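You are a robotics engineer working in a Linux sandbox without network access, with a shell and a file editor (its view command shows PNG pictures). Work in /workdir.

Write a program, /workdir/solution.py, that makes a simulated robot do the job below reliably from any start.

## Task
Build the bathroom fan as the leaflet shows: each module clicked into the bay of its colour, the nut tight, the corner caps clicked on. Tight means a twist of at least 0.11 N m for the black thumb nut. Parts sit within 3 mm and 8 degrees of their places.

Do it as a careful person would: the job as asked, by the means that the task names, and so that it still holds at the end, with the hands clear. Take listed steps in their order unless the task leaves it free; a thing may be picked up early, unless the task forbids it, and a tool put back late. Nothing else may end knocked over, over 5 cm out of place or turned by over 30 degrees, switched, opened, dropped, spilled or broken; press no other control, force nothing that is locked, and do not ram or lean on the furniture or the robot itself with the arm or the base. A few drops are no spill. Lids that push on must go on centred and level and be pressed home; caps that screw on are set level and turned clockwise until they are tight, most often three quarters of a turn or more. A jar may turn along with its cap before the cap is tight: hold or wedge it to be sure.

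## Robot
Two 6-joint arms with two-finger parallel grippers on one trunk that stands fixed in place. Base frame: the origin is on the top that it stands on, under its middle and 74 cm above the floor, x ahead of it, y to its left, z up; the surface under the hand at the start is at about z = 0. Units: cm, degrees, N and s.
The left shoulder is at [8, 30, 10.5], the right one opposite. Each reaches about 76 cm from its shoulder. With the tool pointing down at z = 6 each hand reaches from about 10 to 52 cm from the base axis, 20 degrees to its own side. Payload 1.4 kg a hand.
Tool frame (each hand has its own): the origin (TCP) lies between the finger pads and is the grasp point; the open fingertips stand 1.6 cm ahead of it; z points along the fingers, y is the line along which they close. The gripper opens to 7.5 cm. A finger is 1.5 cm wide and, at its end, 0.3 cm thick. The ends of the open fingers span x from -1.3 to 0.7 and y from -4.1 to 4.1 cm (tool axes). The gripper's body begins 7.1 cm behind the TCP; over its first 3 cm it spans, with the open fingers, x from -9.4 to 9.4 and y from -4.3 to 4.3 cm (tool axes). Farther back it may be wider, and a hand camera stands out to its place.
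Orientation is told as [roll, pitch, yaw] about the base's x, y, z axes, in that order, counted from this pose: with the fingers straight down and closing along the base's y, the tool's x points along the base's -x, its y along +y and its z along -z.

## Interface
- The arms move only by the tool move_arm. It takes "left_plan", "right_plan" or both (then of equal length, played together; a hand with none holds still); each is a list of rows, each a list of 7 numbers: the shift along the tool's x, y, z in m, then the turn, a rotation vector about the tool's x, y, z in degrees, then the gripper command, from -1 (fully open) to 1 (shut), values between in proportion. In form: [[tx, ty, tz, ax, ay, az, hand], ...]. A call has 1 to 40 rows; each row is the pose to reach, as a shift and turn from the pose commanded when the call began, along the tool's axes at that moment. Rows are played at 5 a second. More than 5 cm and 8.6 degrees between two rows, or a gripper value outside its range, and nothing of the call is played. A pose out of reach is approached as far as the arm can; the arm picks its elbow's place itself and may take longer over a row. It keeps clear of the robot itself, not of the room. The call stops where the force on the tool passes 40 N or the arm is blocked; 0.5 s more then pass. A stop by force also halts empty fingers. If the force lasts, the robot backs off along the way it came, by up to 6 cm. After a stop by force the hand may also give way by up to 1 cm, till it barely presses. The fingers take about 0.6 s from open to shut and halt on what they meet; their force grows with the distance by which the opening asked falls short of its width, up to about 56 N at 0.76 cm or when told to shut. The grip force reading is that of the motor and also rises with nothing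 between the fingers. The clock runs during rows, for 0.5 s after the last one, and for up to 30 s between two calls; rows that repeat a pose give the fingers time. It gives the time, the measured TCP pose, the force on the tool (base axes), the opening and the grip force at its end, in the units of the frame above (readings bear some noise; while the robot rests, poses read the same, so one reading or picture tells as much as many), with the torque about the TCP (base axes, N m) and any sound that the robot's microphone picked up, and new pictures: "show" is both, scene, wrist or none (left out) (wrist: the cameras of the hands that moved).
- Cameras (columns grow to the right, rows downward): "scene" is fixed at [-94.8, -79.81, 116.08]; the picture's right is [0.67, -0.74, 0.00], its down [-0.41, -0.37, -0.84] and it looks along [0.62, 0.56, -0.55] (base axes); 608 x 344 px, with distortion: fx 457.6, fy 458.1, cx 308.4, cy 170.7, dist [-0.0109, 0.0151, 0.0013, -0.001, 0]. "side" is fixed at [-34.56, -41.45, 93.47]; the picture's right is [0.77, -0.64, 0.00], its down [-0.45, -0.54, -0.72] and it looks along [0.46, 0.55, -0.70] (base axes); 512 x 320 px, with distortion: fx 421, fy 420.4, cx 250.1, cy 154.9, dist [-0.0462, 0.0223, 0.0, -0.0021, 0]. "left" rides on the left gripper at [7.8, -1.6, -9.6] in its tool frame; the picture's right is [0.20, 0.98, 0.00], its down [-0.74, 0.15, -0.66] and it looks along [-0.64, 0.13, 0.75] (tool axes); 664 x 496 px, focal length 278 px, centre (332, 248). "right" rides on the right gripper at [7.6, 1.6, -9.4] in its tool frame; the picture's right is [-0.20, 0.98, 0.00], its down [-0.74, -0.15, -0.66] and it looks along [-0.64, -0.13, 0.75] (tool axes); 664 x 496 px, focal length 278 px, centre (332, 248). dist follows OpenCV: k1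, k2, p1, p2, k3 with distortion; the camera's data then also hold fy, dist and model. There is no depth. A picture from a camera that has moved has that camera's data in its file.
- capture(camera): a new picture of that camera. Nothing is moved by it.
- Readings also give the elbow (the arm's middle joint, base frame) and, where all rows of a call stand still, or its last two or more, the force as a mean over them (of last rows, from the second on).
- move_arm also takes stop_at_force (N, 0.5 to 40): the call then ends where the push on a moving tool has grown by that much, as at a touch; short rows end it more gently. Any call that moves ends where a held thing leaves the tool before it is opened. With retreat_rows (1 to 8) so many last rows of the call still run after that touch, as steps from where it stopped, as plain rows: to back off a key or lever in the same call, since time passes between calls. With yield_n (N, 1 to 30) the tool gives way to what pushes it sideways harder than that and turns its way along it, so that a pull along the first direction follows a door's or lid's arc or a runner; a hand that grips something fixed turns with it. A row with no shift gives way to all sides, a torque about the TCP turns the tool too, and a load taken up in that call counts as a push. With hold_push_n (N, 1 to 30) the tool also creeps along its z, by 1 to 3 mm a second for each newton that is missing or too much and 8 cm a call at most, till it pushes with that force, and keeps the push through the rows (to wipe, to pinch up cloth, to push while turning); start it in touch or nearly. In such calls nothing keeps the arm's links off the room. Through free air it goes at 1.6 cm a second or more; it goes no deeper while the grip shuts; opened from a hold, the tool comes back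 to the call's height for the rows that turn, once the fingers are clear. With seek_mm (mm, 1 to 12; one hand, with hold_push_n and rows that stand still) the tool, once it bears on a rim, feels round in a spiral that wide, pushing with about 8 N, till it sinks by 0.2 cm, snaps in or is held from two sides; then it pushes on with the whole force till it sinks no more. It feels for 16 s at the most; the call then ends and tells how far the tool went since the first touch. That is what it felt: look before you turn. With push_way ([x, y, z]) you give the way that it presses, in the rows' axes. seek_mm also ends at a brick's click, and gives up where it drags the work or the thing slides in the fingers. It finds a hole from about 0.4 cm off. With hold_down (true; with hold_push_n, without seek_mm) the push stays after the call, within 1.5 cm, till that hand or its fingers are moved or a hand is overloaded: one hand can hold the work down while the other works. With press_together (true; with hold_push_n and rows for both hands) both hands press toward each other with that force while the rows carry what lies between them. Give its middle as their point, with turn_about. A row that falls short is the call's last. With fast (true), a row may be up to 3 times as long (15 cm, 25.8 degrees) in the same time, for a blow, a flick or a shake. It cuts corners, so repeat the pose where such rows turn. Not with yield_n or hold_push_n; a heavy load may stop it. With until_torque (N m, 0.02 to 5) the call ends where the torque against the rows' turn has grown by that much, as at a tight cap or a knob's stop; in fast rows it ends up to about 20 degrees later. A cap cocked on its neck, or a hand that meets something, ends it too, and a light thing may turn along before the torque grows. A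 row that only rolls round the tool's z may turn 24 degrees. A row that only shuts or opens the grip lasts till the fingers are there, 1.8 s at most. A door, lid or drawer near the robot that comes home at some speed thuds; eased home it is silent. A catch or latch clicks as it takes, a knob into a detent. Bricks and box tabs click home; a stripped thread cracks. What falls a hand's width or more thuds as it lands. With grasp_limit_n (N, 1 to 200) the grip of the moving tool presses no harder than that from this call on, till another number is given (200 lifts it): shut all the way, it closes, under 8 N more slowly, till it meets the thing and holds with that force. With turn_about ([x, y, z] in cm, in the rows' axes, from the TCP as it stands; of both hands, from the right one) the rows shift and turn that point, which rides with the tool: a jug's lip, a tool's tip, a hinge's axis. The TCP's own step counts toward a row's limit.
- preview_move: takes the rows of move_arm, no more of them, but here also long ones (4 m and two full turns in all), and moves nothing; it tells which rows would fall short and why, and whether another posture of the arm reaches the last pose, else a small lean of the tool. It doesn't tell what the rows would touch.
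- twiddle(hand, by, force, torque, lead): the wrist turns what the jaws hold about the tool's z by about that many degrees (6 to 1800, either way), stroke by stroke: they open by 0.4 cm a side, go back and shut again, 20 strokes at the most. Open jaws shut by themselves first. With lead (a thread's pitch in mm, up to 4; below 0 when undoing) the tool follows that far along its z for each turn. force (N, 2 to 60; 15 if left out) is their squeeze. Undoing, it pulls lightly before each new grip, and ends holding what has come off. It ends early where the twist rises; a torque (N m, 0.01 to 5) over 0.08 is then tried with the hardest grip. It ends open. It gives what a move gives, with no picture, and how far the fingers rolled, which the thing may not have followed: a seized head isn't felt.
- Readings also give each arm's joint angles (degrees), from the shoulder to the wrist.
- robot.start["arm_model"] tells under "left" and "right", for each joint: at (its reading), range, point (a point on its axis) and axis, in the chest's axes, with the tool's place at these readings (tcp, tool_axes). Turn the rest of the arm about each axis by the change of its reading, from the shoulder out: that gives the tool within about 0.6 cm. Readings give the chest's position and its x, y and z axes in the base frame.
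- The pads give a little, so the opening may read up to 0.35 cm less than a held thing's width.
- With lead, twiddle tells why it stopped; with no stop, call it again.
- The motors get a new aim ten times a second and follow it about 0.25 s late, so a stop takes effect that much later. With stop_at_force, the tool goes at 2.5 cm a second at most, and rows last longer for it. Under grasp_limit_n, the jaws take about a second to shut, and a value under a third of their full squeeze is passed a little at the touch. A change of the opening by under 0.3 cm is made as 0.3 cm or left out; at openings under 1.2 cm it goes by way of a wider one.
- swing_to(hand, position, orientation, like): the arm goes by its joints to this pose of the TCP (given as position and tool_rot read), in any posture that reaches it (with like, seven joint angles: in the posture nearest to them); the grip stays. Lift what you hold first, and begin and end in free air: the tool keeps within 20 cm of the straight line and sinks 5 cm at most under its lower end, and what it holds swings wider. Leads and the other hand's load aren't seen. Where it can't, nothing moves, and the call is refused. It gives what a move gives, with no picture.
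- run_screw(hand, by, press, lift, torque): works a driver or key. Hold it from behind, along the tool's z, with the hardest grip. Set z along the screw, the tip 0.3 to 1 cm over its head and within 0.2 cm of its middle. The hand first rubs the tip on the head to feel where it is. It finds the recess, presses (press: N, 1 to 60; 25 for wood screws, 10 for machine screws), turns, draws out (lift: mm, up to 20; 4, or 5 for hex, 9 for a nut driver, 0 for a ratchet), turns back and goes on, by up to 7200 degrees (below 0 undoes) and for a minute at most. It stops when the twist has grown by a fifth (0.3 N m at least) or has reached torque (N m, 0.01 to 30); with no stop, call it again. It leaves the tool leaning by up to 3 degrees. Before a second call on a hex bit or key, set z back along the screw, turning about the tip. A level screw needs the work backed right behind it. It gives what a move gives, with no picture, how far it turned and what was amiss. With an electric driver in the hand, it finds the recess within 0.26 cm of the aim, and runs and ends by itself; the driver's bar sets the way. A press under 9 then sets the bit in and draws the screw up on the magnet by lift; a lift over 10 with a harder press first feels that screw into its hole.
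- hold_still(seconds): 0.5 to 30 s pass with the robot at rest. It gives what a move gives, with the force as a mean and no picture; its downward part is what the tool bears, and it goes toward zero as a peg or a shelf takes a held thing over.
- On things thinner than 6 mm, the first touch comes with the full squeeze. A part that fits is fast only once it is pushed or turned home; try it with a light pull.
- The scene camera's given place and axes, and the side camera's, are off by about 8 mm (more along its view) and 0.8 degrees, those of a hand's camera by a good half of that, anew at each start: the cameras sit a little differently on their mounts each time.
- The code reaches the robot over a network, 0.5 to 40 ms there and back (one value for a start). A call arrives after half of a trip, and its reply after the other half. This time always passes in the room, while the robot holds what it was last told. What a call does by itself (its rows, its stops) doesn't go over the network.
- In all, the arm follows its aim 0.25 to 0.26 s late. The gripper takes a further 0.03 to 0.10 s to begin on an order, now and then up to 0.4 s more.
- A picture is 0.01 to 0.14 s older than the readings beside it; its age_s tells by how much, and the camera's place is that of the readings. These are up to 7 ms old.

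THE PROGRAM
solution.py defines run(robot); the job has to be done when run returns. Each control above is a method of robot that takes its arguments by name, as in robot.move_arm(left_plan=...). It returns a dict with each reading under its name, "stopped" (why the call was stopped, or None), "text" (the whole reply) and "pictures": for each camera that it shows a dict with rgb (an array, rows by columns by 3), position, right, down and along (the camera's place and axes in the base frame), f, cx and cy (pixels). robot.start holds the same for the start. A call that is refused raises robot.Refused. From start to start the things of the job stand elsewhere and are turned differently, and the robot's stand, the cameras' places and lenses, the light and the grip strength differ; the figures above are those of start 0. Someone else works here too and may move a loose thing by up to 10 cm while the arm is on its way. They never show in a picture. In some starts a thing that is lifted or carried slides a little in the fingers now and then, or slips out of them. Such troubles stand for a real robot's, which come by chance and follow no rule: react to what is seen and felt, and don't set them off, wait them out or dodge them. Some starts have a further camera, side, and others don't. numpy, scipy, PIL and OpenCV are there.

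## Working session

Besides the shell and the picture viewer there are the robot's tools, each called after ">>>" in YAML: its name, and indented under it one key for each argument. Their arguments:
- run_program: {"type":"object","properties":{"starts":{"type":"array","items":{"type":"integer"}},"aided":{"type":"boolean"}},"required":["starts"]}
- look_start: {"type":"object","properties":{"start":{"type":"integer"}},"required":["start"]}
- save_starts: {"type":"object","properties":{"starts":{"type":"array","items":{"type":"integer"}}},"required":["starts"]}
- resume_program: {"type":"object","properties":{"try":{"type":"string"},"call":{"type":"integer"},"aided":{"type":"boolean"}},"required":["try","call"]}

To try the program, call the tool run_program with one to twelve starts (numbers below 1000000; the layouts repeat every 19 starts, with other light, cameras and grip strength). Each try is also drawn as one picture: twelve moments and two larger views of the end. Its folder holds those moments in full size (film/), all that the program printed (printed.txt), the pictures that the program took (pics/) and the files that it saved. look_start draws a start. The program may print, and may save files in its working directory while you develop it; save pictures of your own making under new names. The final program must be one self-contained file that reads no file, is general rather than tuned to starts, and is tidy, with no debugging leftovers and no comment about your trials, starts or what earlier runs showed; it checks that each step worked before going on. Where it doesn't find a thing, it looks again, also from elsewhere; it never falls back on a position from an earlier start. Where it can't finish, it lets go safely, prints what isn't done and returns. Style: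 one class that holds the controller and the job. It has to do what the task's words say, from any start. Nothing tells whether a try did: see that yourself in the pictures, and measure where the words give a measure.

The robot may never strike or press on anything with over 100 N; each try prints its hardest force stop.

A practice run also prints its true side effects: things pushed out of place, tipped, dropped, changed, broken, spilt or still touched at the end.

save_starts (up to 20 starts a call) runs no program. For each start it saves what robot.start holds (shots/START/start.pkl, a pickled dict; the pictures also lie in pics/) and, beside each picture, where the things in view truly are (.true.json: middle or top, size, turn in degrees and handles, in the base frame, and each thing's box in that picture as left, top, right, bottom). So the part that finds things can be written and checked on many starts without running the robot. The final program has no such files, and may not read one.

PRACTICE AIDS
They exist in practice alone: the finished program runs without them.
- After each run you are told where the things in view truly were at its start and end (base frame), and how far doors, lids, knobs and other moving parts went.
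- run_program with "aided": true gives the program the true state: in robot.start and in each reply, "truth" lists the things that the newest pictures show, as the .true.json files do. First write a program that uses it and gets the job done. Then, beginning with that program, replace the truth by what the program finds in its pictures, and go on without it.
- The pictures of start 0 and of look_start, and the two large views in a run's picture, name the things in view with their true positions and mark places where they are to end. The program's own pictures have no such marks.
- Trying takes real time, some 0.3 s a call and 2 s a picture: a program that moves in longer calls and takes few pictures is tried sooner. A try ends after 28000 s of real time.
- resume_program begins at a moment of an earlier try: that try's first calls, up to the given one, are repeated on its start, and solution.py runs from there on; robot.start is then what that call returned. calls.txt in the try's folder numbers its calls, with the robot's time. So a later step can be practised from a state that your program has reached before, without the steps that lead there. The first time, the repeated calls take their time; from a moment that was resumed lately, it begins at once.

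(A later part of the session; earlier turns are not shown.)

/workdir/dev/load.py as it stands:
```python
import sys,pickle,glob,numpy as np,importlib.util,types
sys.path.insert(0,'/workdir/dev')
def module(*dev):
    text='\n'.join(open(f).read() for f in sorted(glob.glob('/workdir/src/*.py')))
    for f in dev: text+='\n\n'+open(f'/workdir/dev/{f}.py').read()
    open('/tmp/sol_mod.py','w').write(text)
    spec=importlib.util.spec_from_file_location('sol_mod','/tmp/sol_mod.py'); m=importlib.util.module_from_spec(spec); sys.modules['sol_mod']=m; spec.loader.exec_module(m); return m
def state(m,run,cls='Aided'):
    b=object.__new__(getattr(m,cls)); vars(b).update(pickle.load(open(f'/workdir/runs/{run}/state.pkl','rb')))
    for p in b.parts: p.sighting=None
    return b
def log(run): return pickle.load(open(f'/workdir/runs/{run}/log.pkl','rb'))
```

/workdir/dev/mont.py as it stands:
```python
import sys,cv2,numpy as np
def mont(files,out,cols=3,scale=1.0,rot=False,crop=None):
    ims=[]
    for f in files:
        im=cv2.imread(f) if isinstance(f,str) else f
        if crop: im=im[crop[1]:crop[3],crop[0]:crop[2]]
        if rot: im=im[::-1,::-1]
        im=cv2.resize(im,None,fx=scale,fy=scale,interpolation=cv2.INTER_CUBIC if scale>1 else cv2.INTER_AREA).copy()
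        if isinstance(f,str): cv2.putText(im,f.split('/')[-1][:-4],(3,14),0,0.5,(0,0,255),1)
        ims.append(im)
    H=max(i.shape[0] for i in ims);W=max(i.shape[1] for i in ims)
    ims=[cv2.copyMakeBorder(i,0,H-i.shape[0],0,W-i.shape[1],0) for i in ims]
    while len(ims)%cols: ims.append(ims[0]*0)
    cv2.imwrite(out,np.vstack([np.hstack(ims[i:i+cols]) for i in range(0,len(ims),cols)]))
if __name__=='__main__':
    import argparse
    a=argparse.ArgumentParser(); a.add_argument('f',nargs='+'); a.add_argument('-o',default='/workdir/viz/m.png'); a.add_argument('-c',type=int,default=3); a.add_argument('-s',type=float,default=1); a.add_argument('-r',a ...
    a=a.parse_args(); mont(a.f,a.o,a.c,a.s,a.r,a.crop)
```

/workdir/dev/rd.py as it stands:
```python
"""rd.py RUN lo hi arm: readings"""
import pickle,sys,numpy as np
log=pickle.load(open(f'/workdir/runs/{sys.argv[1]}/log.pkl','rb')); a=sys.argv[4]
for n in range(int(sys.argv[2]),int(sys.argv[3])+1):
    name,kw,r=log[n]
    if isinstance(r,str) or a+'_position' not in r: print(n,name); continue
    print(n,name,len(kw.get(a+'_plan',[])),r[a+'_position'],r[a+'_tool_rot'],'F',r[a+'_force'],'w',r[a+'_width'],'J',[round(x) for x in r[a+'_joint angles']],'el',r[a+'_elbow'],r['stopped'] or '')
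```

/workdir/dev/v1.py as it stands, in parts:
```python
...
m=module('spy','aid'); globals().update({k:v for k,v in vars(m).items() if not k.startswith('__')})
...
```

```bash
cd /workdir; cat src/d_chart.py; sed -n 150,386p src/b_arm.py
```

```text
    # ------------------------------------------------------------------ charting the table

    def overhead(self, view, layers, height, step=1):
        """A picture, or layers made from it, as it falls on the map at that height; zero outside of it."""
        size = step * CELL
        to_world = np.array([[0, size, MAP_CORNER[0]], [size, 0, MAP_CORNER[1]], [0, 0, height], [0, 0, 1]])
        lens = np.array([[view.f, 0, view.centre[0]], [0, view.f, view.centre[1]], [0, 0, 1]])
        mapping = lens @ np.linalg.inv(view.camera)[:3] @ to_world
        rows, columns = np.indices([count // step for count in MAP_SHAPE], np.float32)
        x, y, depth = np.float32(mapping[:, 0, None, None] * columns + mapping[:, 1, None, None] * rows
                                 + mapping[:, 2, None, None])
        x[depth < 1] = -1e4
        return cv2.remap(layers, x / np.maximum(depth, 1), y / np.maximum(depth, 1), cv2.INTER_LINEAR)

    def on_chart(self, layer, points):
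        return self.sample(np.float32(layer), (points[..., :2] - MAP_CORNER)[..., ::-1])

    def past_known(self, view):
        """Which pixels of a view don't show the hand, its load, an arm's base plate or the housing."""
        clear, solids = np.ones(view.rgb.shape[:2], np.uint8), []
        if view.arm:
            solids += [carried(view.tool, corners) for corners in self.hand_solids(view.width)]
            solids += [block_corners((*self.true_base(arm)[:2, 3], *BASE_PLATE)) for arm in self.arms]
        if view.arm and view.load:
            solids += [carried(view.tool @ view.load.pose, block_corners(block)) for block in BLOCKS[view.load.part.kind]]
        if view.arm and self.housing.pose is not None:
            solids.append(carried(self.housing.pose, block_corners(BLOCKS["housing"][0])))
        for corners in solids:
            outline = np.clip(self.pixels(view, corners), -1e4, 1e4).astype(np.int32)
            cv2.fillConvexPoly(clear, cv2.convexHull(outline), 0)
        return cv2.erode(clear, disc(5)) > 0

    def find_table(self, view):
        """Notes in a view which pixels show bare table: smooth patches of its tint, not of the wall's paler one."""
        view.tints = cv2.transform(np.log(cv2.GaussianBlur(view.rgb, (0, 0), 1.0) + 6), TINTS)
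        view.clear = self.past_known(view)
        slopes = np.dstack([cv2.Sobel(view.tints, -1, k, 1 - k, scale=1 / 8) * np.float32([1, 2, 3]) for k in (0, 1)])
        rows, columns = np.indices(view.clear.shape)
        rays = np.dstack([columns - view.centre[0], rows - view.centre[1], 0 * rows + view.f]) @ view.camera[:3, :3].T
        rays /= np.linalg.norm(rays, axis=2, keepdims=True)
        ground = view.camera[:3, 3] - rays * view.camera[2, 3] / np.minimum(rays[..., 2:], -0.35)
        smooth = view.clear & (np.linalg.norm(slopes, axis=2) < 0.045) & (rays[..., 2] < -0.35)
        known = self.on_chart(self.table, ground) > 0.9 if view.arm else np.linalg.norm(ground - [16, 0, 0], axis=2) < 24
        known &= smooth & (np.abs(view.tints[..., 1] - 0.19) < 0.11)
        tint = np.median(view.tints[known], 0) if known.sum() > 500 else None
        if view.arm:
            if known.sum() > 15000 or view.arm.table_tint is None:
                view.arm.table_tint = tint
            tint = view.arm.table_tint
        view.table, view.table_tint = np.zeros(smooth.shape, np.float32), tint
        if tint is not None:
            bright, green, warm = np.moveaxis(view.tints - tint, 2, 0)
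            alike = (smooth & (bright > -1.3) & (green + 0.25 * np.maximum(bright, 0) > -0.06) & (green < 0.2)
                     & (view.tints[..., 1] > 0.04) & (np.abs(warm) < 0.04 + np.maximum(green, 0)))
            _, patches = cv2.connectedComponents(cv2.morphologyEx(np.uint8(alike), cv2.MORPH_OPEN, disc(2)), connectivity=4)
            sizes, overlaps, greens, pallors = (np.bincount(patches.ravel(), layer.ravel())
                                                for layer in (alike, known, view.tints[..., 1], -green - 0.17 * bright))
            joined = (overlaps > np.clip(0.25 * sizes, 60, 2500)) & ((pallors < 0.025 * sizes) | (overlaps == overlaps[1:].max(initial=0)))
            green_enough = (sizes > view.f) & (greens > max(tint[1] - 0.025, 0.12) * sizes) & (pallors < 0.015 * sizes)
            view.table = np.float32((joined | green_enough)[patches] & (patches > 0))

    def chart(self, view=None):
        """Adds a view, and works out how far it is from each place to what may stand above each level."""
        if view is not None:
            self.find_table(view)
            self.surveys.append(Record(**{**vars(view), "rgb": None, "image": None, "tints": None, "spent": True}))
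        blocked = np.ones((len(LEVELS),) + CHART.shape[:2], np.uint8)
        for survey in self.surveys:
            blur = self.vagueness(self.placed(survey).arm) if survey.arm else 0.015 * survey.camera[2, 3] + 1
            for k, level in enumerate(LEVELS):
                if level < survey.camera[2, 3] - 4:
                    blocked[k:] &= 1 - cv2.erode(np.uint8(self.overhead(survey, survey.table, level, 4) > 0.7), disc(blur))
        self.table = blocked[0] == 0
        blocked &= self.block_distance(self.obstacles(), np.dstack([CHART, 0 * self.table])) > 1.5
        for arm in self.arms:
            blocked[2:] &= np.linalg.norm(CHART - arm.base[:2, 3], axis=2) > 15
        self.margins = []
        for layer, least in zip(blocked, (0, 1.5, 3.5, 3.5)):
            layer = cv2.morphologyEx(layer, cv2.MORPH_OPEN, disc(least))
            outside, inside = (cv2.distanceTransform(mask, cv2.DIST_L2, 5) for mask in (1 - layer, layer))
            self.margins.append(np.where(layer, 0.5 - inside, outside - 0.5))

    def unexplored_distance(self, points):
        """How far points are from the unexplored parts, taken as sheer walls and as slopes like the leaflet's."""
        beside = [self.on_chart(margin, points) for margin in self.margins]
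        height = points[..., 2]
        sheer = np.min([np.where((aside > 0) & (height > top), np.hypot(aside, height - top), np.maximum(aside, height - top))
                        for aside, top in zip(beside[1:], LEVELS[2:] + (np.inf,))], 0)
        return sheer, np.max([sheer, height - TALLEST, (height + 1.4 * beside[2]) / 1.72], 0)
    def in_rows(self, arm, path, stride=4.0):
        """The path through these postures cut into rows of at most that stride (one, or one for each leg)."""
        path = np.array(path)
        poses = self.chain(arm.base, path)[-1]
        far = np.linalg.norm(np.diff(poses[:, :3, 3], axis=0), axis=1)
        spin = np.degrees(Rotation.from_matrix(poses[1:, :3, :3] @ np.swapaxes(poses[:-1, :3, :3], 1, 2)).magnitude())
        swing = np.abs(np.diff(path, axis=0)).max(1)
        time = np.r_[0, np.cumsum(np.max([far, spin * 0.58, swing * 0.45], 0) / stride + 1e-6)]
        marks = np.linspace(0, time[-1], int(np.ceil(time[-1])) + 1)[1:]
        return list(np.stack([np.interp(marks, time, joint) for joint in path.T], 1))

    def straight(self, arm, start, end):
        """Postures along the straight line between two postures' tool poses."""
        first = self.tool(arm, start)
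        twist = twist_between(first, self.tool(arm, end))
        path = self.posture_for(arm, np.array([twisted(first, twist * k) for k in np.linspace(0, 1, 9)]))
        path = np.where(np.isnan(path), np.linspace(start, end, 9), path)
        return self.within_limits(arm, path)

    @staticmethod
    def within_limits(arm, postures):
        return np.clip(postures, arm.limits[:, 0] + 2.2, arm.limits[:, 1] - 2.2)

    def quiver(self, arm, posture, point):
        """A small rocking about a point that stirs every joint, and so frees it of its friction."""
        jacobian = self.jacobian(arm, posture, point)
        options = np.array([(1, *signs) for signs in itertools.product((1, -1), repeat=5)]) * [.8, 1, 1, 1, 1, 1]
        best = options[np.argmin(np.linalg.norm(options @ jacobian[:3].T, axis=1))]
        return best - np.linalg.pinv(jacobian[:3]) @ jacobian[:3] @ best

    def glide(self, arm, pose, stride=1.5, rocks=0, look=False):
        """Takes the tool straight to a pose; with rocks, it dies down there so that friction leaves no error."""
        goal = self.posture_for(arm, pose)
        if self.leeway(arm, goal) < -3:
            raise self.Setback("a pose is out of reach")
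        goal = self.within_limits(arm, goal + arm.trim)
        rows = self.in_rows(arm, [arm.command, *self.straight(arm, arm.command, goal)], stride)
        quiver = self.quiver(arm, goal, pose[:3, 3] + pose[:3, 2])
        rows += [goal + quiver * 1.4 * (1 - k / rocks) * (-1) ** k for k in range(rocks)] + [goal]
        reply = self.play(arm, self.within_limits(arm, np.array(rows)), look)
        if rocks and not reply["halted"]:
            lag = goal - arm.posture
            if np.abs(lag).max() < 1.2:
                arm.trim += 0.5 * (lag - arm.trim)
        return reply

    def set_opening(self, arm, width):
        arm.grip = float(np.clip(1 - 2 * width / FULL_OPENING, -1, 1))
        return self.play(arm, [arm.command] * 2)

    # ------------------------------------------------------------------ keeping clear

    def obstacles(self, without=()):
        """Rows of (x, y, heading, half x, half y, radius, top) for all that is known to stand on the table."""
        rows = MAST + [(*self.true_base(arm)[:2, 3], 0, *size) for arm in self.arms for size in (BASE_PLATE, (0, 0, 3.8, 5))]
        for thing in self.parts + [self.housing]:
            if thing.pose is not None and not any(thing is other for other in without):
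                for x, y, *size, top in BLOCKS[thing.kind]:
                    centre = thing.pose @ [x, y, top, 1]
                    rows.append((*centre[:2], heading(thing.pose), *size, centre[2]))
        return np.array(rows)

    @staticmethod
    def block_distance(blocks, points):
        x, y, angle, half_x, half_y, radius, top = blocks.T.astype(np.float32)
        points = points.astype(np.float32)
        dx, dy = points[..., :1] - x, points[..., 1:2] - y
        cos, sin = np.cos(np.radians(angle)), np.sin(np.radians(angle))
        u, v = np.abs(dx * cos + dy * sin) - half_x, np.abs(dy * cos - dx * sin) - half_y
        beside = np.hypot(np.maximum(u, 0), np.maximum(v, 0)) + np.minimum(np.maximum(u, v), 0) - radius
        above = points[..., 2:] - top
        outside = np.hypot(np.maximum(beside, 0), np.maximum(above, 0))
        return (outside + np.minimum(np.maximum(beside, above), 0)).min(-1)

    @staticmethod
    def balls_on(frames, balls):
        """Where balls are that ride on these frames."""
        return np.concatenate([carried(frames[int(ball[0])], ball[None, 1:4]) for ball in balls], -2)

    @staticmethod
    def ball_distance(centres, sizes, points):
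        return (np.linalg.norm(points[..., None, :] - centres[..., None, :, :], axis=-1) - sizes).min(-1)

    @staticmethod
    def hand_balls(arm, width):
        """Balls that cover the fingers and then the rest of the hand; the camera's is the last."""
        finger = FINGER_BALLS + [0, width / 2, 0, 0]
        return np.vstack([finger, finger * [1, -1, 1, 1], HAND_BALLS, np.r_[arm.mount[:3, 3] - 1.1 * arm.mount[:3, 2], CAMERA_SIZE]])

    def elbow_room(self, arm, postures, width):
        """For each posture, how far it is from where the robot would hold the arm back from itself."""
        partner, hand = self.other(arm), self.hand_balls(arm, width)
        frames, partner_frames = self.chain(arm.base, postures), self.chain(partner.base, partner.parked)
        centres = np.concatenate([carried(frames[-1], hand[:, :3]), self.balls_on(frames, LINK_BALLS[5:])], 1)
        sizes = np.r_[hand[:, 3] - np.r_[[0] * 2 * len(FINGER_BALLS), [0.4] * len(HAND_BALLS), 1.5], LINK_BALLS[5:, 4] - 0.2]
        standing = np.vstack(
            [FOOT_BALLS, np.c_[self.balls_on(partner_frames, ROOT_BALLS), ROOT_BALLS[:, 4]],
             np.c_[self.balls_on(partner_frames, LINK_BALLS[4:]), LINK_BALLS[4:, 4] + 2],
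             np.c_[carried(partner_frames[-1], np.array([[-4.4, 0, -11], [-1, 0, -3.5], [7, 0, -10]])), [8.5, 8.5, 6.5]]]
            + [BASE_BALLS + np.r_[each.base[:3, 3], 0] for each in self.arms])
        room = self.ball_distance(standing[:, :3], standing[:, 3], centres) - sizes
        own = self.ball_distance(self.balls_on(frames, ROOT_BALLS), ROOT_BALLS[:, 4], centres) - sizes
        return np.minimum(room.min(1), np.delete(own, len(hand), 1).min(1))

    @staticmethod
    def load_points(kind):
        """Points on the outside of a held part."""
        points = np.vstack([block_corners(block) for block in BLOCKS[kind]])
        if kind == "grille":
            return np.vstack([points, np.stack(grid(span(8, 1.2), span(8, 1.2), [0.0]), 1)])
        return points[::3] if len(points) > 8 else points

    def clearance(self, arm, postures, width, without=(), load=None):
        """For each posture, the room that the fingers have, the rest of the arm, and all of it with its load.

        "wary" and "elbow" are the room left if the unexplored parts of the table were sheer walls.
        """
        frames, on_tool = self.frames(arm, postures), self.hand_balls(arm, width)
        held = np.zeros((0, 3)) if load is None else carried(load.pose, self.load_points(load.part.kind))
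        centres = np.concatenate([carried(frames[-1], np.vstack([held, on_tool[:, :3]])), self.balls_on(frames, LINK_BALLS)], 1)
        sizes = np.r_[np.zeros(len(held)), on_tool[:, 3], LINK_BALLS[:, 4]]
        sheer, sloped = self.unexplored_distance(centres)
        room = np.minimum(self.block_distance(self.obstacles(without), centres), sloped)
        if self.housing.pose is not None:
            in_well = WELL - np.linalg.norm(centres[..., :2] - self.housing.pose[:2, 3], axis=-1)
            inside = (in_well > 0) & (centres[..., 2] < PLATE + 1)
            room[inside] = np.hypot(in_well, np.maximum(centres[..., 2] - PLATE, 0))[inside]
        body = len(held) + 2 * len(FINGER_BALLS)
        off_all, wary = np.minimum(room, centres[..., 2]) - sizes, sheer - sizes
        own = self.elbow_room(arm, postures, width)
        return Record(fingers=(room - sizes)[:, len(held):body].min(1), body=off_all[:, body:].min(1), own=own,
                      all=np.minimum(off_all.min(1), own + 0.3), wary=wary.min(1), elbow=wary[:, ELBOW - len(LINK_BALLS)])

    def in_plane(self, arm, out, up, least_tilt):
        """Shoulder, elbow and wrist angles for a TCP so far out and up, the hand tilted forward as need be."""
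        tilts = np.asarray(least_tilt)[..., None] + np.arange(0, 75, 3)
        postures = self.joints_for(shift(np.asarray(out)[..., None], 0, np.asarray(up)[..., None] - arm.base[2, 3])
                                   @ turn("y", -tilts) @ FINGERS_DOWN)
        postures[np.abs(postures[..., 0]) > 1] = np.nan
        first = np.argmax(self.ease(arm, postures) > 5, -1)
        return np.take_along_axis(postures, first[..., None, None], -2)[..., 0, 1:4]

    def raised(self, arm, posture, height, reach):
        """A posture like that one with the hand at least so high and at most so far out."""
        out, _, up = self.chain(shift(z=arm.base[2, 3]), posture * [0, 1, 1, 1, 0, 0])[-1][:3, 3]
        bends = self.in_plane(arm, min(out, reach), max(up, height), (180 - posture[1:4].sum()) / 2)
        result = np.r_[posture[0], bends, posture[4:]]
        return result if self.leeway(arm, result) > 0 else posture

    def detours(self, arm, start, goal):
        """Lists of postures by which to go from one to another: directly, with the hand raised, or drawn in too."""
        yield []
        for reach, height in itertools.product((99, 36, 26, 19), (8, 12, 16, 21, 27, 34)):
            yield [self.raised(arm, end, height, out) for end, out in ((start, 99), (start, reach), (goal, reach), (goal, 99))]

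    def route(self, arm, start, goal):
        """The clearest of the short ways between postures, in fine steps, and the room at each step; or None.

        If need be, the arm begins by straightening its wrist and swinging aside.
        """
        width, best = max(arm.width, FULL_OPENING * (1 - arm.grip) / 2), None
        without = [arm.load.part] if arm.load else []
        dodges = self.within_limits(arm, start * [1, 1, 1, 1, 0, 1] + np.outer([0, 12, -12], np.eye(6)[0]))
        for first in (start, *dodges):
            for vias in self.detours(arm, first, goal):
                corners = [start, first, *vias, goal]
                path = np.vstack([np.linspace(a, b, 2 + int(np.abs(b - a).max() / 1.8)) for a, b in zip(corners, corners[1:])])
                room = self.clearance(arm, path, width, without, arm.load)
                gone = np.r_[0, np.cumsum(np.abs(np.diff(path, axis=0)).max(1))]
                cost = gone[-1]
                for have, weight in ((room.all, 500), (room.wary, 12), (room.elbow + 1, 60)):
                    wanted = np.minimum(2.0, np.minimum(have[0] + 0.12 * gone, have[-1] + 0.12 * (gone[-1] - gone)))
                    cost += weight * np.max(wanted - have, initial=0)
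                safe = room.all.min() > min(0.5, room.all[0] - 0.25, room.all[-1] - 0.25)
                if safe and (best is None or cost < best.cost):
                    best = Record(cost=cost, path=path, room=room.all)
                    if cost < gone[-1] + 20:
                        break
            if best:
                break
        return best

    def allowed(self, arm, postures):
        """Whether the robot's own check lets the arm through these postures."""
        postures = np.array(postures)[np.unique(np.linspace(0, len(postures) - 1, 40).round().astype(int))]
        rows = np.linalg.inv(self.chain(arm.base, arm.command)[-1]) @ self.chain(arm.base, postures)[-1]
        spins = Rotation.from_matrix(rows[:, :3, :3]).as_rotvec(degrees=True)
        for last, spin in zip(spins, spins[1:]):
            if np.linalg.norm(spin - last) > 200:
                spin *= 1 - 360 / np.linalg.norm(spin)
        plan = np.c_[rows[:, :3, 3] / 100, spins, np.full(len(rows), arm.grip)]
        try:
            return "fall short" not in self.robot.preview_move(**{arm.name + "_plan": plan.tolist()})["text"]
        except self.robot.Refused:
            return True

    def travel(self, arm, goal, then=(), look=False):
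        """Goes to a posture if a clear way leads there and on through the postures "then"; else gives None."""
        if arm.adrift:
            self.realign(arm)
        goal = self.within_limits(arm, goal)
        way = self.route(arm, arm.command, goal)
        if way is None:
            return None
        rows = self.in_rows(arm, way.path, np.clip(0.6 + 0.8 * way.room[1:], 1.4, 4.0)) + [goal] * (3 if look else 1)
        if not self.allowed(arm, rows + list(then)):
            return None
        reply = self.play(arm, rows, look)
        if reply["halted"]:
            raise self.Setback("the arm was stopped on its way")
        return reply

    def make_room(self, arm, widths):
        """Lifts the hand if it is close to anything at one of these openings."""
        if min(self.clearance(arm, arm.posture[None], width, load=arm.load).all[0] for width in widths) < 1.5:
            self.glide(arm, self.above(arm, self.tool(arm), 4.0))

    def reset_opening(self, arm, width):
        """Changes the opening of an empty hand in free air."""
        if abs(arm.width - width) > 0.3:
            self.make_room(arm, np.linspace(arm.width, width, 4))
            self.set_opening(arm, width)

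    def tuck(self, arm):
        """Draws an arm up and in, and as far to its own side as the table is known to be clear."""
        postures = np.array([np.r_[arm.home[0] + arm.side * aside, self.in_plane(arm, out, 44.0, 0.0), 0, 0]
                             for aside, out in ((90, 20.0), (60, 23.0), (45, 20.0), (30, 19.0), (15, 19.0), (0, 23.0))])
        clear = self.clearance(arm, postures, FULL_OPENING).wary > 2
        for posture in np.vstack([postures[clear], postures[-1:]]):
            if np.abs(posture - arm.command).max() < 1 or self.travel(arm, posture):
                break
        arm.parked = arm.command

    def engage(self, arm):
        """Makes room for an arm's work."""
        self.tuck(self.other(arm))
        self.worker = arm
```

View /workdir/runs/056_start260/film.png

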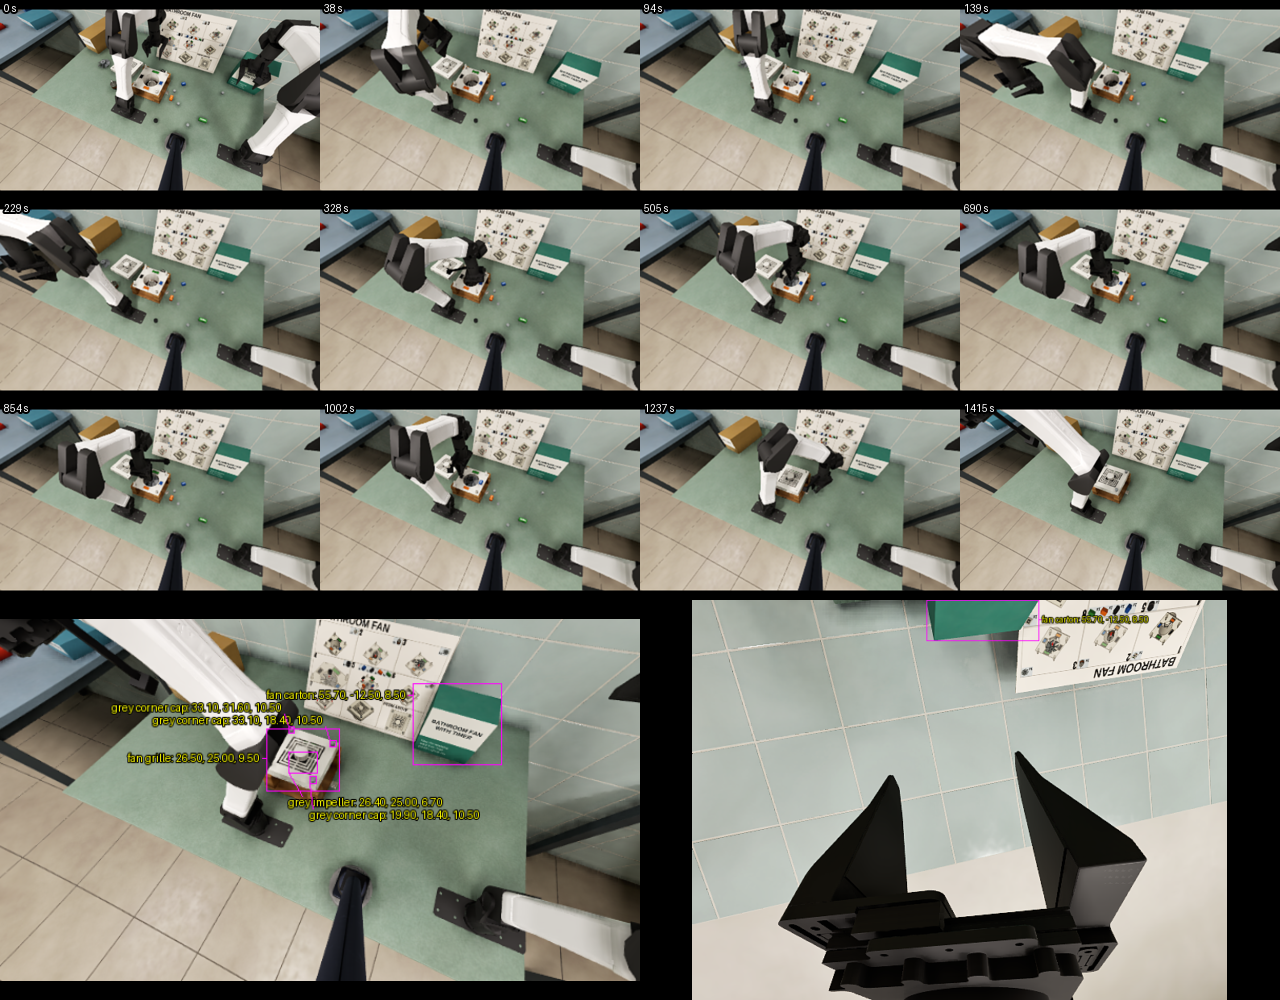

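```bash
cd /workdir; sed -n 28,48p runs/056_start260/calls.txt | cut -c1-200; cat /tmp/t4.py; cat dev/v4.py; sed -n 1,60p src/a_head.py
```

```text
28 72.9 s preview_move
29 76.4 s move_arm
30 80.9 s preview_move
31 83.2 s move_arm
32 86.7 s preview_move
33 89.8 s move_arm
34 89.9 s preview_move
35 94.3 s move_arm
36 95.6 s preview_move
37 99.5 s move_arm
38 99.6 s preview_move
39 103.5 s move_arm
40 107.5 s preview_move
41 110.8 s move_arm
42 113.1 s move_arm
43 114.6 s preview_move
44 117.9 s move_arm
45 120.5 s move_arm
46 120.5 s preview_move
47 123.9 s move_arm
48 127.4 s preview_move
import sys; sys.path.insert(0,'/workdir/dev')
from v4 import *
np.set_printoptions(precision=1,suppress=True,linewidth=200)
b=state(m,'052_start239')
L,R=b.arms
R.parked=np.r_[R.home[0],b.in_plane(R,23.,44.,0.),0,0]
L.command=L.posture=start=np.array([-140,36,44,79,25,16.]); L.load=None; L.width=7.5; L.grip=-1
goal=np.r_[L.home[0],b.in_plane(L,23.,44.,0.),0,0]
import time; t=time.time(); w=b.route(L,start,goal); print(time.time()-t, w and (w.cost,w.room.min(),w.path[::12]))
from v1 import *
def ready(b,v):
    v.rgb=cv2.imdecode(v.png,1).astype(np.float32); v.image=b.vivid(v.rgb); return b.placed(v)
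def around(b,v,size=330,gamma=0.6,pts=None,half=3.0):
    px=b.pixels(v,carried(v.tool,np.array([[0,0,1.5]])))[0]; h=half*v.f/14; k=size/2/h
    M=np.array([[-k,0,size/2+k*px[0]],[0,-k,size/2+k*px[1]]])
    im=cv2.warpAffine((255*(v.rgb[...,::-1]/255.)**gamma).astype(np.uint8),M,(size,size),flags=cv2.INTER_CUBIC)
    if pts is not None:
        for p in b.pixels(v,pts)@M[:,:2].T+M[:,2]: cv2.circle(im,tuple(np.round(p*8).astype(int)),6,(0,0,255),-1,cv2.LINE_AA,3)
    cv2.putText(im,str(v.n),(3,14),0,0.5,(0,0,255),1)
    return im
if __name__=='__main__':
    b=state(m,sys.argv[1]); lo,hi=map(int,sys.argv[2:4]); ims=[]
    for v in b.kept:
        if lo<=v.n<=hi:
            ready(b,v); pts=None
            if v.load:
                pose=v.tool@v.load.pose
                e,_=b.visible_edges(v,v.load.part,pose,b.screens(v,v.load.part)); pts=carried(pose,e[:,:3])
            ims.append(around(b,v,pts=pts,half=float(sys.argv[4]) if len(sys.argv)>4 else 3.0))
    mont(ims[:12],'/workdir/viz/m.png',4)
"""Builds the bathroom fan: motor, impeller, nut, four modules, grille, four caps.

Lengths are in cm, angles in degrees and forces in N. A pose is a 4 x 4 matrix. A twist is a shift and
a rotation vector along the world's axes. A part's origin is the middle of its underside. A posture is
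the six joint angles as the motors read them, signed alike for both arms.
"""
import itertools
import re
from types import SimpleNamespace as Record

import cv2
import numpy as np
from scipy.linalg import block_diag
from scipy.spatial import ConvexHull
from scipy.spatial.transform import Rotation

# The robot.
UPPER_ARM, FOREARM, WRIST, TOOL = 26.4, (-6.0, 24.5), 7.4, (4.4, 0.0, 16.63)
STIFFNESS = np.array([80.0, 80.0, 80.0, 10.0, 10.0, 10.0])      # N m per radian
FRICTION = 1.5                                                  # what the stiff joints lose of a push
LEAST_BEND = 44.0                                               # with a straighter elbow, the hand is hard to place
FULL_OPENING = 7.5
FINGERS_DOWN = np.diag([-1.0, 1.0, -1.0, 1.0])
FINGER_FRONT = np.array([[0.65, 0.25, 1.55], [0.68, 0.72, -1.13], [0.68, 2.25, -4.8]])
FINGER_BACK = np.array([[-0.62, 0.0, 1.5], [-2.2, 0.0, -0.5], [-2.95, 0.0, -2.5], [-3.95, 0.0, -5.0]])
# Balls (x, y, z, radius) that cover a finger, counted from its pad, and the rest of the hand.
FINGER_BALLS = np.array(
    [[0.45, 0.12, 1.35, 0.22], [-0.45, 0.12, 1.3, 0.22], [0.35, 0.2, 0.5, 0.35], [-1.15, 0.2, 0.4, 0.35],
     [0.25, 0.3, -0.5, 0.45], [-1.9, 0.25, -0.55, 0.45], [0.1, 0.5, -1.9, 0.6], [-2.8, 0.3, -1.35, 0.5],
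     [-3.6, 0.35, -2.15, 0.6], [-0.2, 0.8, -3.5, 0.95], [-4.85, 0.5, -3.3, 0.75], [-6.3, 0.7, -4.45, 0.9],
     [-0.3, 1.3, -5.4, 1.25], [-3.0, 1.2, -5.4, 1.25], [-5.6, 1.2, -5.6, 1.25], [-8.5, 1.3, -5.7, 1.25]])
HAND_BALLS = np.array(
    [[x, y, -7.8, 1.5] for x in (-1.0, -4.4, -7.8) for y in (-3.3, 0.0, 3.3)]
    + [[-4.4, 0.0, -11.2, 3.2], [-4.4, 0.0, -14.5, 3.2], [3.0, 0.0, -11.0, 1.6]])
CAMERA_SIZE = 2.3
# Balls on the links: (number of the joint that carries it, x, y, z, radius).
LINK_BALLS = np.array(
    [[1, 0, 0, 8, 3.4], [1, 0, 0, 14, 3.4], [1, 0, 0, 20, 3.6], [2, 0, 0, 0, 4.6], [2, -5.5, 0, 6, 3.8],
     [2, -6, 0, 12, 3.2], [2, -6, 0, 18, 3.2], [2, -6, 0, 24.5, 3.9], [3, 3.5, 0, -3, 3.0],
     [3, 5.5, 0, -7.4, 3.2], [3, 0, 0, -7.4, 3.2]])
ELBOW = 3                                                       # which of them
# The mast as blocks (x, y, heading, half x, half y, radius, top).
MAST = [(0, 0, 0, 0, 0, 4.5, 5.0), (-0.5, 0, 0, 0, 0, 2.4, 12.0), (-3.0, 0, 0, 0, 0, 2.6, 22.0), (-7.5, 0, 0, 0, 0, 4.0, 70.0)]
BASE_PLATE = (3.6, 10, 0, 0.3)                                  # under an arm: half x, half y, radius, top
# Balls that the robot keeps its hands out of: at the mast's foot, along an arm's base, and on its first links.
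FOOT_BALLS = np.array([[-1.0, 0, 2.0, 4.9], [0.5, 0, 3.2, 4.9], [0, 0, 8.5, 3.3]])
BASE_BALLS = np.array([[0.55, y, -6.3, 3.92] for y in np.linspace(-7.6, 7.6, 11)])
ROOT_BALLS = np.array([[0, 1.6, 0, 0.1, 5.2], [1, 0.6, 0, 27, 6.3]] + [[1, 1 - z / 10, 0, z, 4.15] for z in range(3, 23, 3)])
# What is unknown about an arm: base shift and tilt, joint offsets, sag, camera shift and turn.
ARM_DOUBT = np.array([2.0, 2.0, 1.0, 0.4, 0.4] + [1.0, 1.5, 1.5, 3.0, 2.5, 2.0] + [0.5] * 3
                     + [0.35] * 3 + [0.35] * 3)
PRIOR_DOUBT = np.r_[[30.0] * 3, ARM_DOUBT, ARM_DOUBT]           # the housing's place and heading, and both arms
HOME_DOUBT = 0.3                                                # how well the TCP is read at the start
SPOT_DOUBT = np.diag([0.8, 0.8, 1.5, 2.5, 2.5, 3.0]) ** 2       # about the housing, when spotted by its bays' colours
JOINT_PLAY = np.array([0.17, 0.1, 0.12, 0.18, 0.22, 0.22])

# The map of the table: its corner, its cells along x and y, and their size; the chart has cells of 1 cm.
MAP_CORNER, MAP_SHAPE, CELL = np.array([-36.0, -96.0]), (448, 768), 0.25
CHART = MAP_CORNER + np.moveaxis(np.indices(np.array(MAP_SHAPE) // 4), 0, -1)
LEVELS, TALLEST = (0.0, 3.0, 9.0, 18.0), 28.0
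```

```bash
cd /workdir; python3 dev/rd.py 056_start260 33 44 right; ls runs/056_start260/pics | head -40; grep -n "DARE\|survey\|Setback\|stopped" runs/056_start296/dev.txt | cut -c1-190 | sed -n 1,130p | awk '{ if ($0 ~ /DARE|stopped|Setback/ || NR%6==0) print }'
```

```text
33 move_arm 13 [28.74, -25.07, 43.97] [-0.9, -62.7, 13.6] F [-0.1, 1.6, 0.5] w 7.5 J [12, -18, 0, 54, 80, 89, -1] el [0.21, -31.2, 35.71] 
34 preview_move
35 move_arm 0 [28.74, -25.09, 43.99] [-1.0, -62.7, 13.6] F [-0.2, 0.6, -1.0] w 7.5 J [12, -18, 0, 54, 80, 90, -1] el [0.21, -31.2, 35.71] 
36 preview_move
37 move_arm 0 [28.73, -25.11, 44.0] [-0.9, -62.8, 13.5] F [0.2, 0.3, -1.0] w 7.5 J [12, -18, 0, 54, 80, 90, -1] el [0.21, -31.2, 35.71] 
38 preview_move
39 move_arm 17 [37.04, -36.89, 13.25] [-20.7, 13.3, 49.7] F [-1.6, 3.2, 14.4] w 7.5 J [5, 8, 0, 100, 66, 114, -48] el [11.79, -29.49, 36.58] 
40 preview_move
41 move_arm 14 [38.41, 6.48, 13.97] [-21.7, -1.3, 142.1] F [-5.1, -6.1, -3.5] w 7.5 J [53, 29, 0, 69, 61, 89, -88] el [14.79, -18.18, 33.6] 
42 move_arm 9 [23.96, 22.48, 17.3] [-32.8, -1.2, -179.4] F [-0.7, -5.4, -1.8] w 7.5 J [72, 35, 0, 56, 58, 79, -105] el [11.3, -13.6, 32.11] 
43 preview_move
44 move_arm 14 [37.55, -8.58, 36.99] [-37.5, -37.7, 94.2] F [3.5, 1.9, 4.2] w 7.5 J [36, 4, 0, 55, 71, 85, -42] el [8.89, -27.9, 36.91] 
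000_left.json
000_left.png
000_right.json
000_right.png
000_scene.json
000_scene.png
009_scene.json
009_scene.png
011_left.json
011_left.png
016_left.json
016_left.png
019_left.json
019_left.png
023_left.json
023_left.png
026_left.json
026_left.png
029_left.json
029_left.png
032_left.json
032_left.png
039_right.json
039_right.png
042_right.json
042_right.png
047_left.json
047_left.png
053_right.json
053_right.png
057_right.json
057_right.png
064_left.json
064_left.png
068_left.json
068_left.png
075_left.json
075_left.png
082_right.json
082_right.png
1:    DARE left wary -20.4 at [40. 30. 13.] end -9.8 elbow -3.1
3:    DARE right wary -3.8 at [ 34. -30.  38.] end -2.9 elbow 2.1
4:    DARE left wary -10.8 at [30. 25. 40.] end -2.0 elbow 3.2
53:#15 survey left [-54.  33.  61.  79.  22. -57.] cam [36.  9. 24.] miss ['motor', 'impeller', 'nut', 'black', 'orange', 'green', 'grille', 'cap', 'cap', 'cap', 'cap']
220:#28 survey left [-48.  22.  84.  71. -19.  78.] cam [21. -6. 24.] miss ['motor', 'nut', 'black', 'orange', 'green', 'cap', 'cap']
268:#44 survey left [ -8.  14.  74.  81.  21. 107.] cam [46. 18. 26.] miss ['black']
310:#57 survey left [-138.   28.   72.   73.  -15.   97.] cam [-35.  11.  23.] miss ['black']
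313:    DARE left wary 0.5 at [15. 12. 22.] end 1.6 elbow 0.5
316:#70 survey right [ -1.  24.  65.  79. -17. -18.] cam [ 35. -27.  24.] miss ['black']
418:#86 survey left [ -8.  10.  93.  46.   2. -18.] cam [36. 28. 18.] miss ['black']
448:  #103 move_arm: stopped in row 11 (right hand): the force on the tool passed its limit at 40 N (the readings are from after the stop); the commanded pose is now the measured one
449:Setback: the arm was stopped on its way
483:#119 survey right [ 68. -12.  93.  81. -15.  92.] cam [ 27. -14.  36.] miss ['black']
492:    DARE right wary -1.3 at [ 57. -42.   9.] end -1.3 elbow 5.2
493:#130 survey right [-10.  39.  63.  53.  -2. -69.] cam [ 55. -27.  18.] miss ['black']
518:    DARE right wary -1.3 at [ 57. -42.   9.] end 2.4 elbow 5.2
547:    DARE right wary -4.1 at [ 45. -40.  16.] end 1.7 elbow 2.2
548:  #142 move_arm: stopped in row 4 (right hand): the force on the tool passed its limit at 40 N (the readings are from after the stop); the commanded pose is now the measured one
549:Setback: the arm was stopped on its way
550:    DARE right wary -0.3 at [ 30. -35.  22.] end 4.1 elbow 4.3
578:#155 survey right [82. 32. 55. 59. 12. 99.] cam [24. 18. 25.] miss ['black']
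593:    DARE left wary -0.5 at [-6. 17. 27.] end 2.4 elbow -0.5
620:#169 survey left [-134.   29.   52.   70.   24.   83.] cam [-31.   2.  26.] miss ['black']
623:    DARE left wary -0.5 at [-2. 14. 26.] end 4.1 elbow -0.5
650:#181 survey left [-84.  25.  80.  45. -12.  71.] cam [ -1. -13.  21.] miss ['black']
680:#194 survey left [-96.  31.  65.  80.  12. -42.] cam [11. -2. 21.] miss ['black']
710:#210 survey right [ -5.  22.  60.  81. -23.  -2.] cam [ 33. -33.  27.] miss ['black']
740:    DARE left wary -0.7 at [-9. 18. 28.] end 6.9 elbow -0.7
754:    DARE left wary -0.6 at [-8. 17. 29.] end 1.5 elbow -0.6
755:    DARE right wary -1.1 at [ 58. -44.  12.] end -1.1 elbow 4.3
756:  #230 move_arm: stopped in row 12 (right hand): the force on the tool passed its limit at 40 N (the readings are from after the stop); the commanded pose is now the measured one
757:Setback: the arm was stopped on its way
759:#237 survey right [ 25.   3.  71.  80.  -7. -13.] cam [ 24. -18.  31.] miss ['black']
1285:Setback: the cap part isn't where it was
1290:#783 survey left [-65.  22.  62.  80.  -7.  65.] cam [11. -7. 30.] miss ['cap']
1329:Setback: the cap part isn't where it was
```

```bash
cd /workdir; cat > /tmp/m1.py <<'EOF'
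import cv2, numpy as np, sys
ims=[cv2.imread(p) for p in sys.argv[1:]]
ims=[cv2.resize(i,(560,418)) for i in ims]
while len(ims)%3: ims.append(np.zeros_like(ims[0]))
cv2.imwrite('/workdir/viz/m.png',np.vstack([np.hstack(ims[k:k+3]) for k in range(0,len(ims),3)]))
EOF
cd runs/056_start260/pics; python3 /tmp/m1.py 000_right.png 000_scene.png 009_scene.png 039_right.png 042_right.png 053_right.png; ls; cat ../../../dev/v1.py | head -40
```

```text
000_left.json
000_left.png
000_right.json
000_right.png
000_scene.json
000_scene.png
009_scene.json
009_scene.png
011_left.json
011_left.png
016_left.json
016_left.png
019_left.json
019_left.png
023_left.json
023_left.png
026_left.json
026_left.png
029_left.json
029_left.png
032_left.json
032_left.png
039_right.json
039_right.png
042_right.json
042_right.png
047_left.json
047_left.png
053_right.json
053_right.png
057_right.json
057_right.png
064_left.json
064_left.png
068_left.json
068_left.png
075_left.json
075_left.png
082_right.json
082_right.png
085_right.json
085_right.png
088_right.json
088_right.png
092_left.json
092_left.png
095_left.json
095_left.png
098_left.json
098_left.png
100_left.json
100_left.png
104_left.json
104_left.png
107_left.json
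107_left.png
110_left.json
110_left.png
114_left.json
114_left.png
118_left.json
118_left.png
120_left.json
120_left.png
122_left.json
122_left.png
126_left.json
126_left.png
129_left.json
129_left.png
130_left.json
130_left.png
133_left.json
133_left.png
136_left.json
136_left.png
137_left.json
137_left.png
138_left.json
138_left.png
140_left.json
140_left.png
141_left.json
141_left.png
142_left.json
142_left.png
152_left.json
152_left.png
155_left.json
155_left.png
157_left.json
157_left.png
159_left.json
159_left.png
162_left.json
162_left.png
163_left.json
163_left.png
164_left.json
164_left.png
166_left.json
166_left.png
167_left.json
167_left.png
179_left.json
179_left.png
182_left.json
182_left.png
184_left.json
184_left.png
186_left.json
186_left.png
191_left.json
191_left.png
192_left.json
192_left.png
203_left.json
203_left.png
231_left.json
231_left.png
258_left.json
258_left.png
286_left.json
286_left.png
313_left.json
313_left.png
340_left.json
340_left.png
367_left.json
367_left.png
395_left.json
395_left.png
422_left.json
422_left.png
449_left.json
449_left.png
475_left.json
475_left.png
502_left.json
502_left.png
522_left.json
522_left.png
525_left.json
525_left.png
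526_left.json
526_left.png
528_left.json
528_left.png
530_left.json
530_left.png
534_left.json
534_left.png
535_left.json
535_left.png
548_left.json
548_left.png
551_left.json
551_left.png
552_left.json
552_left.png
554_left.json
554_left.png
556_left.json
556_left.png
560_left.json
560_left.png
562_left.json
562_left.png
572_left.json
572_left.png
575_left.json
575_left.png
577_left.json
577_left.png
579_left.json
579_left.png
583_left.json
583_left.png
584_left.json
584_left.png
595_left.json
595_left.png
597_left.json
597_left.png
600_left.json
600_left.png
601_left.json
601_left.png
603_left.json
603_left.png
605_left.json
605_left.png
609_left.json
609_left.png
610_left.json
610_left.png
623_left.json
623_left.png
626_left.json
626_left.png
628_left.json
628_left.png
630_left.json
630_left.png
631_left.json
631_left.png
632_left.json
632_left.png
643_left.json
643_left.png
646_left.json
646_left.png
648_left.json
648_left.png
650_left.json
650_left.png
651_left.json
651_left.png
652_left.json
652_left.png
664_left.json
664_left.png
667_left.json
667_left.png
670_left.json
670_left.png
672_left.json
672_left.png
673_left.json
673_left.png
674_left.json
674_left.png
684_left.json
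684_left.png
687_left.json
687_left.png
688_left.json
688_left.png
690_left.json
690_left.png
692_left.json
692_left.png
693_left.json
693_left.png
694_left.json
694_left.png
695_left.json
695_left.png
705_left.json
705_left.png
708_left.json
708_left.png
710_left.json
710_left.png
712_left.json
712_left.png
714_left.json
714_left.png
717_left.json
717_left.png
720_left.json
720_left.png
723_left.json
723_left.png
726_left.json
726_left.png
729_left.json
729_left.png
732_left.json
732_left.png
734_left.json
734_left.png
735_left.json
735_left.png
736_left.json
736_left.png
from load import *
m=module('spy','aid'); globals().update({k:v for k,v in vars(m).items() if not k.startswith('__')})
from mont import mont
def crop(b,v,pose,kind,size=300,gamma=0.7,pts=None,pad=6):
    c=np.vstack([block_corners(k) for k in BLOCKS[kind]])
    px=b.pixels(v,carried(pose,c)); mid=(px.min(0)+px.max(0))/2; h=(px.max(0)-px.min(0)).max()/2+pad; k=size/2/h
    M=np.array([[-k,0,size/2+k*mid[0]],[0,-k,size/2+k*mid[1]]])
    im=cv2.warpAffine((255*(v.rgb[...,::-1]/255.)**gamma).astype(np.uint8),M,(size,size),flags=cv2.INTER_CUBIC)
    if pts is not None:
        for p in b.pixels(v,carried(pose,pts))@M[:,:2].T+M[:,2]: cv2.circle(im,tuple(np.round(p*8).astype(int)),6,(0,0,255),-1,cv2.LINE_AA,3)
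    return im
def ready(b,v):
    v.rgb=(v.rgb if hasattr(v,'rgb') else v.image).astype(np.float32); v.image=b.vivid(v.rgb); return b.placed(v)
def views(run,kinds):
    b=state(m,run)
    for v in b.kept:
        if v.tag is not None and v.tag.kind in kinds:
            yield b,ready(b,v)
if __name__=='__main__':
    ims=[]
    for run in ('013_start0','013_start2'):
        ims+=[crop(b,v,v.tag.pose,v.tag.kind) for b,v in views(run,sys.argv[2:])][::int(sys.argv[1])]
    mont(ims,'/workdir/viz/m.png',4)
```

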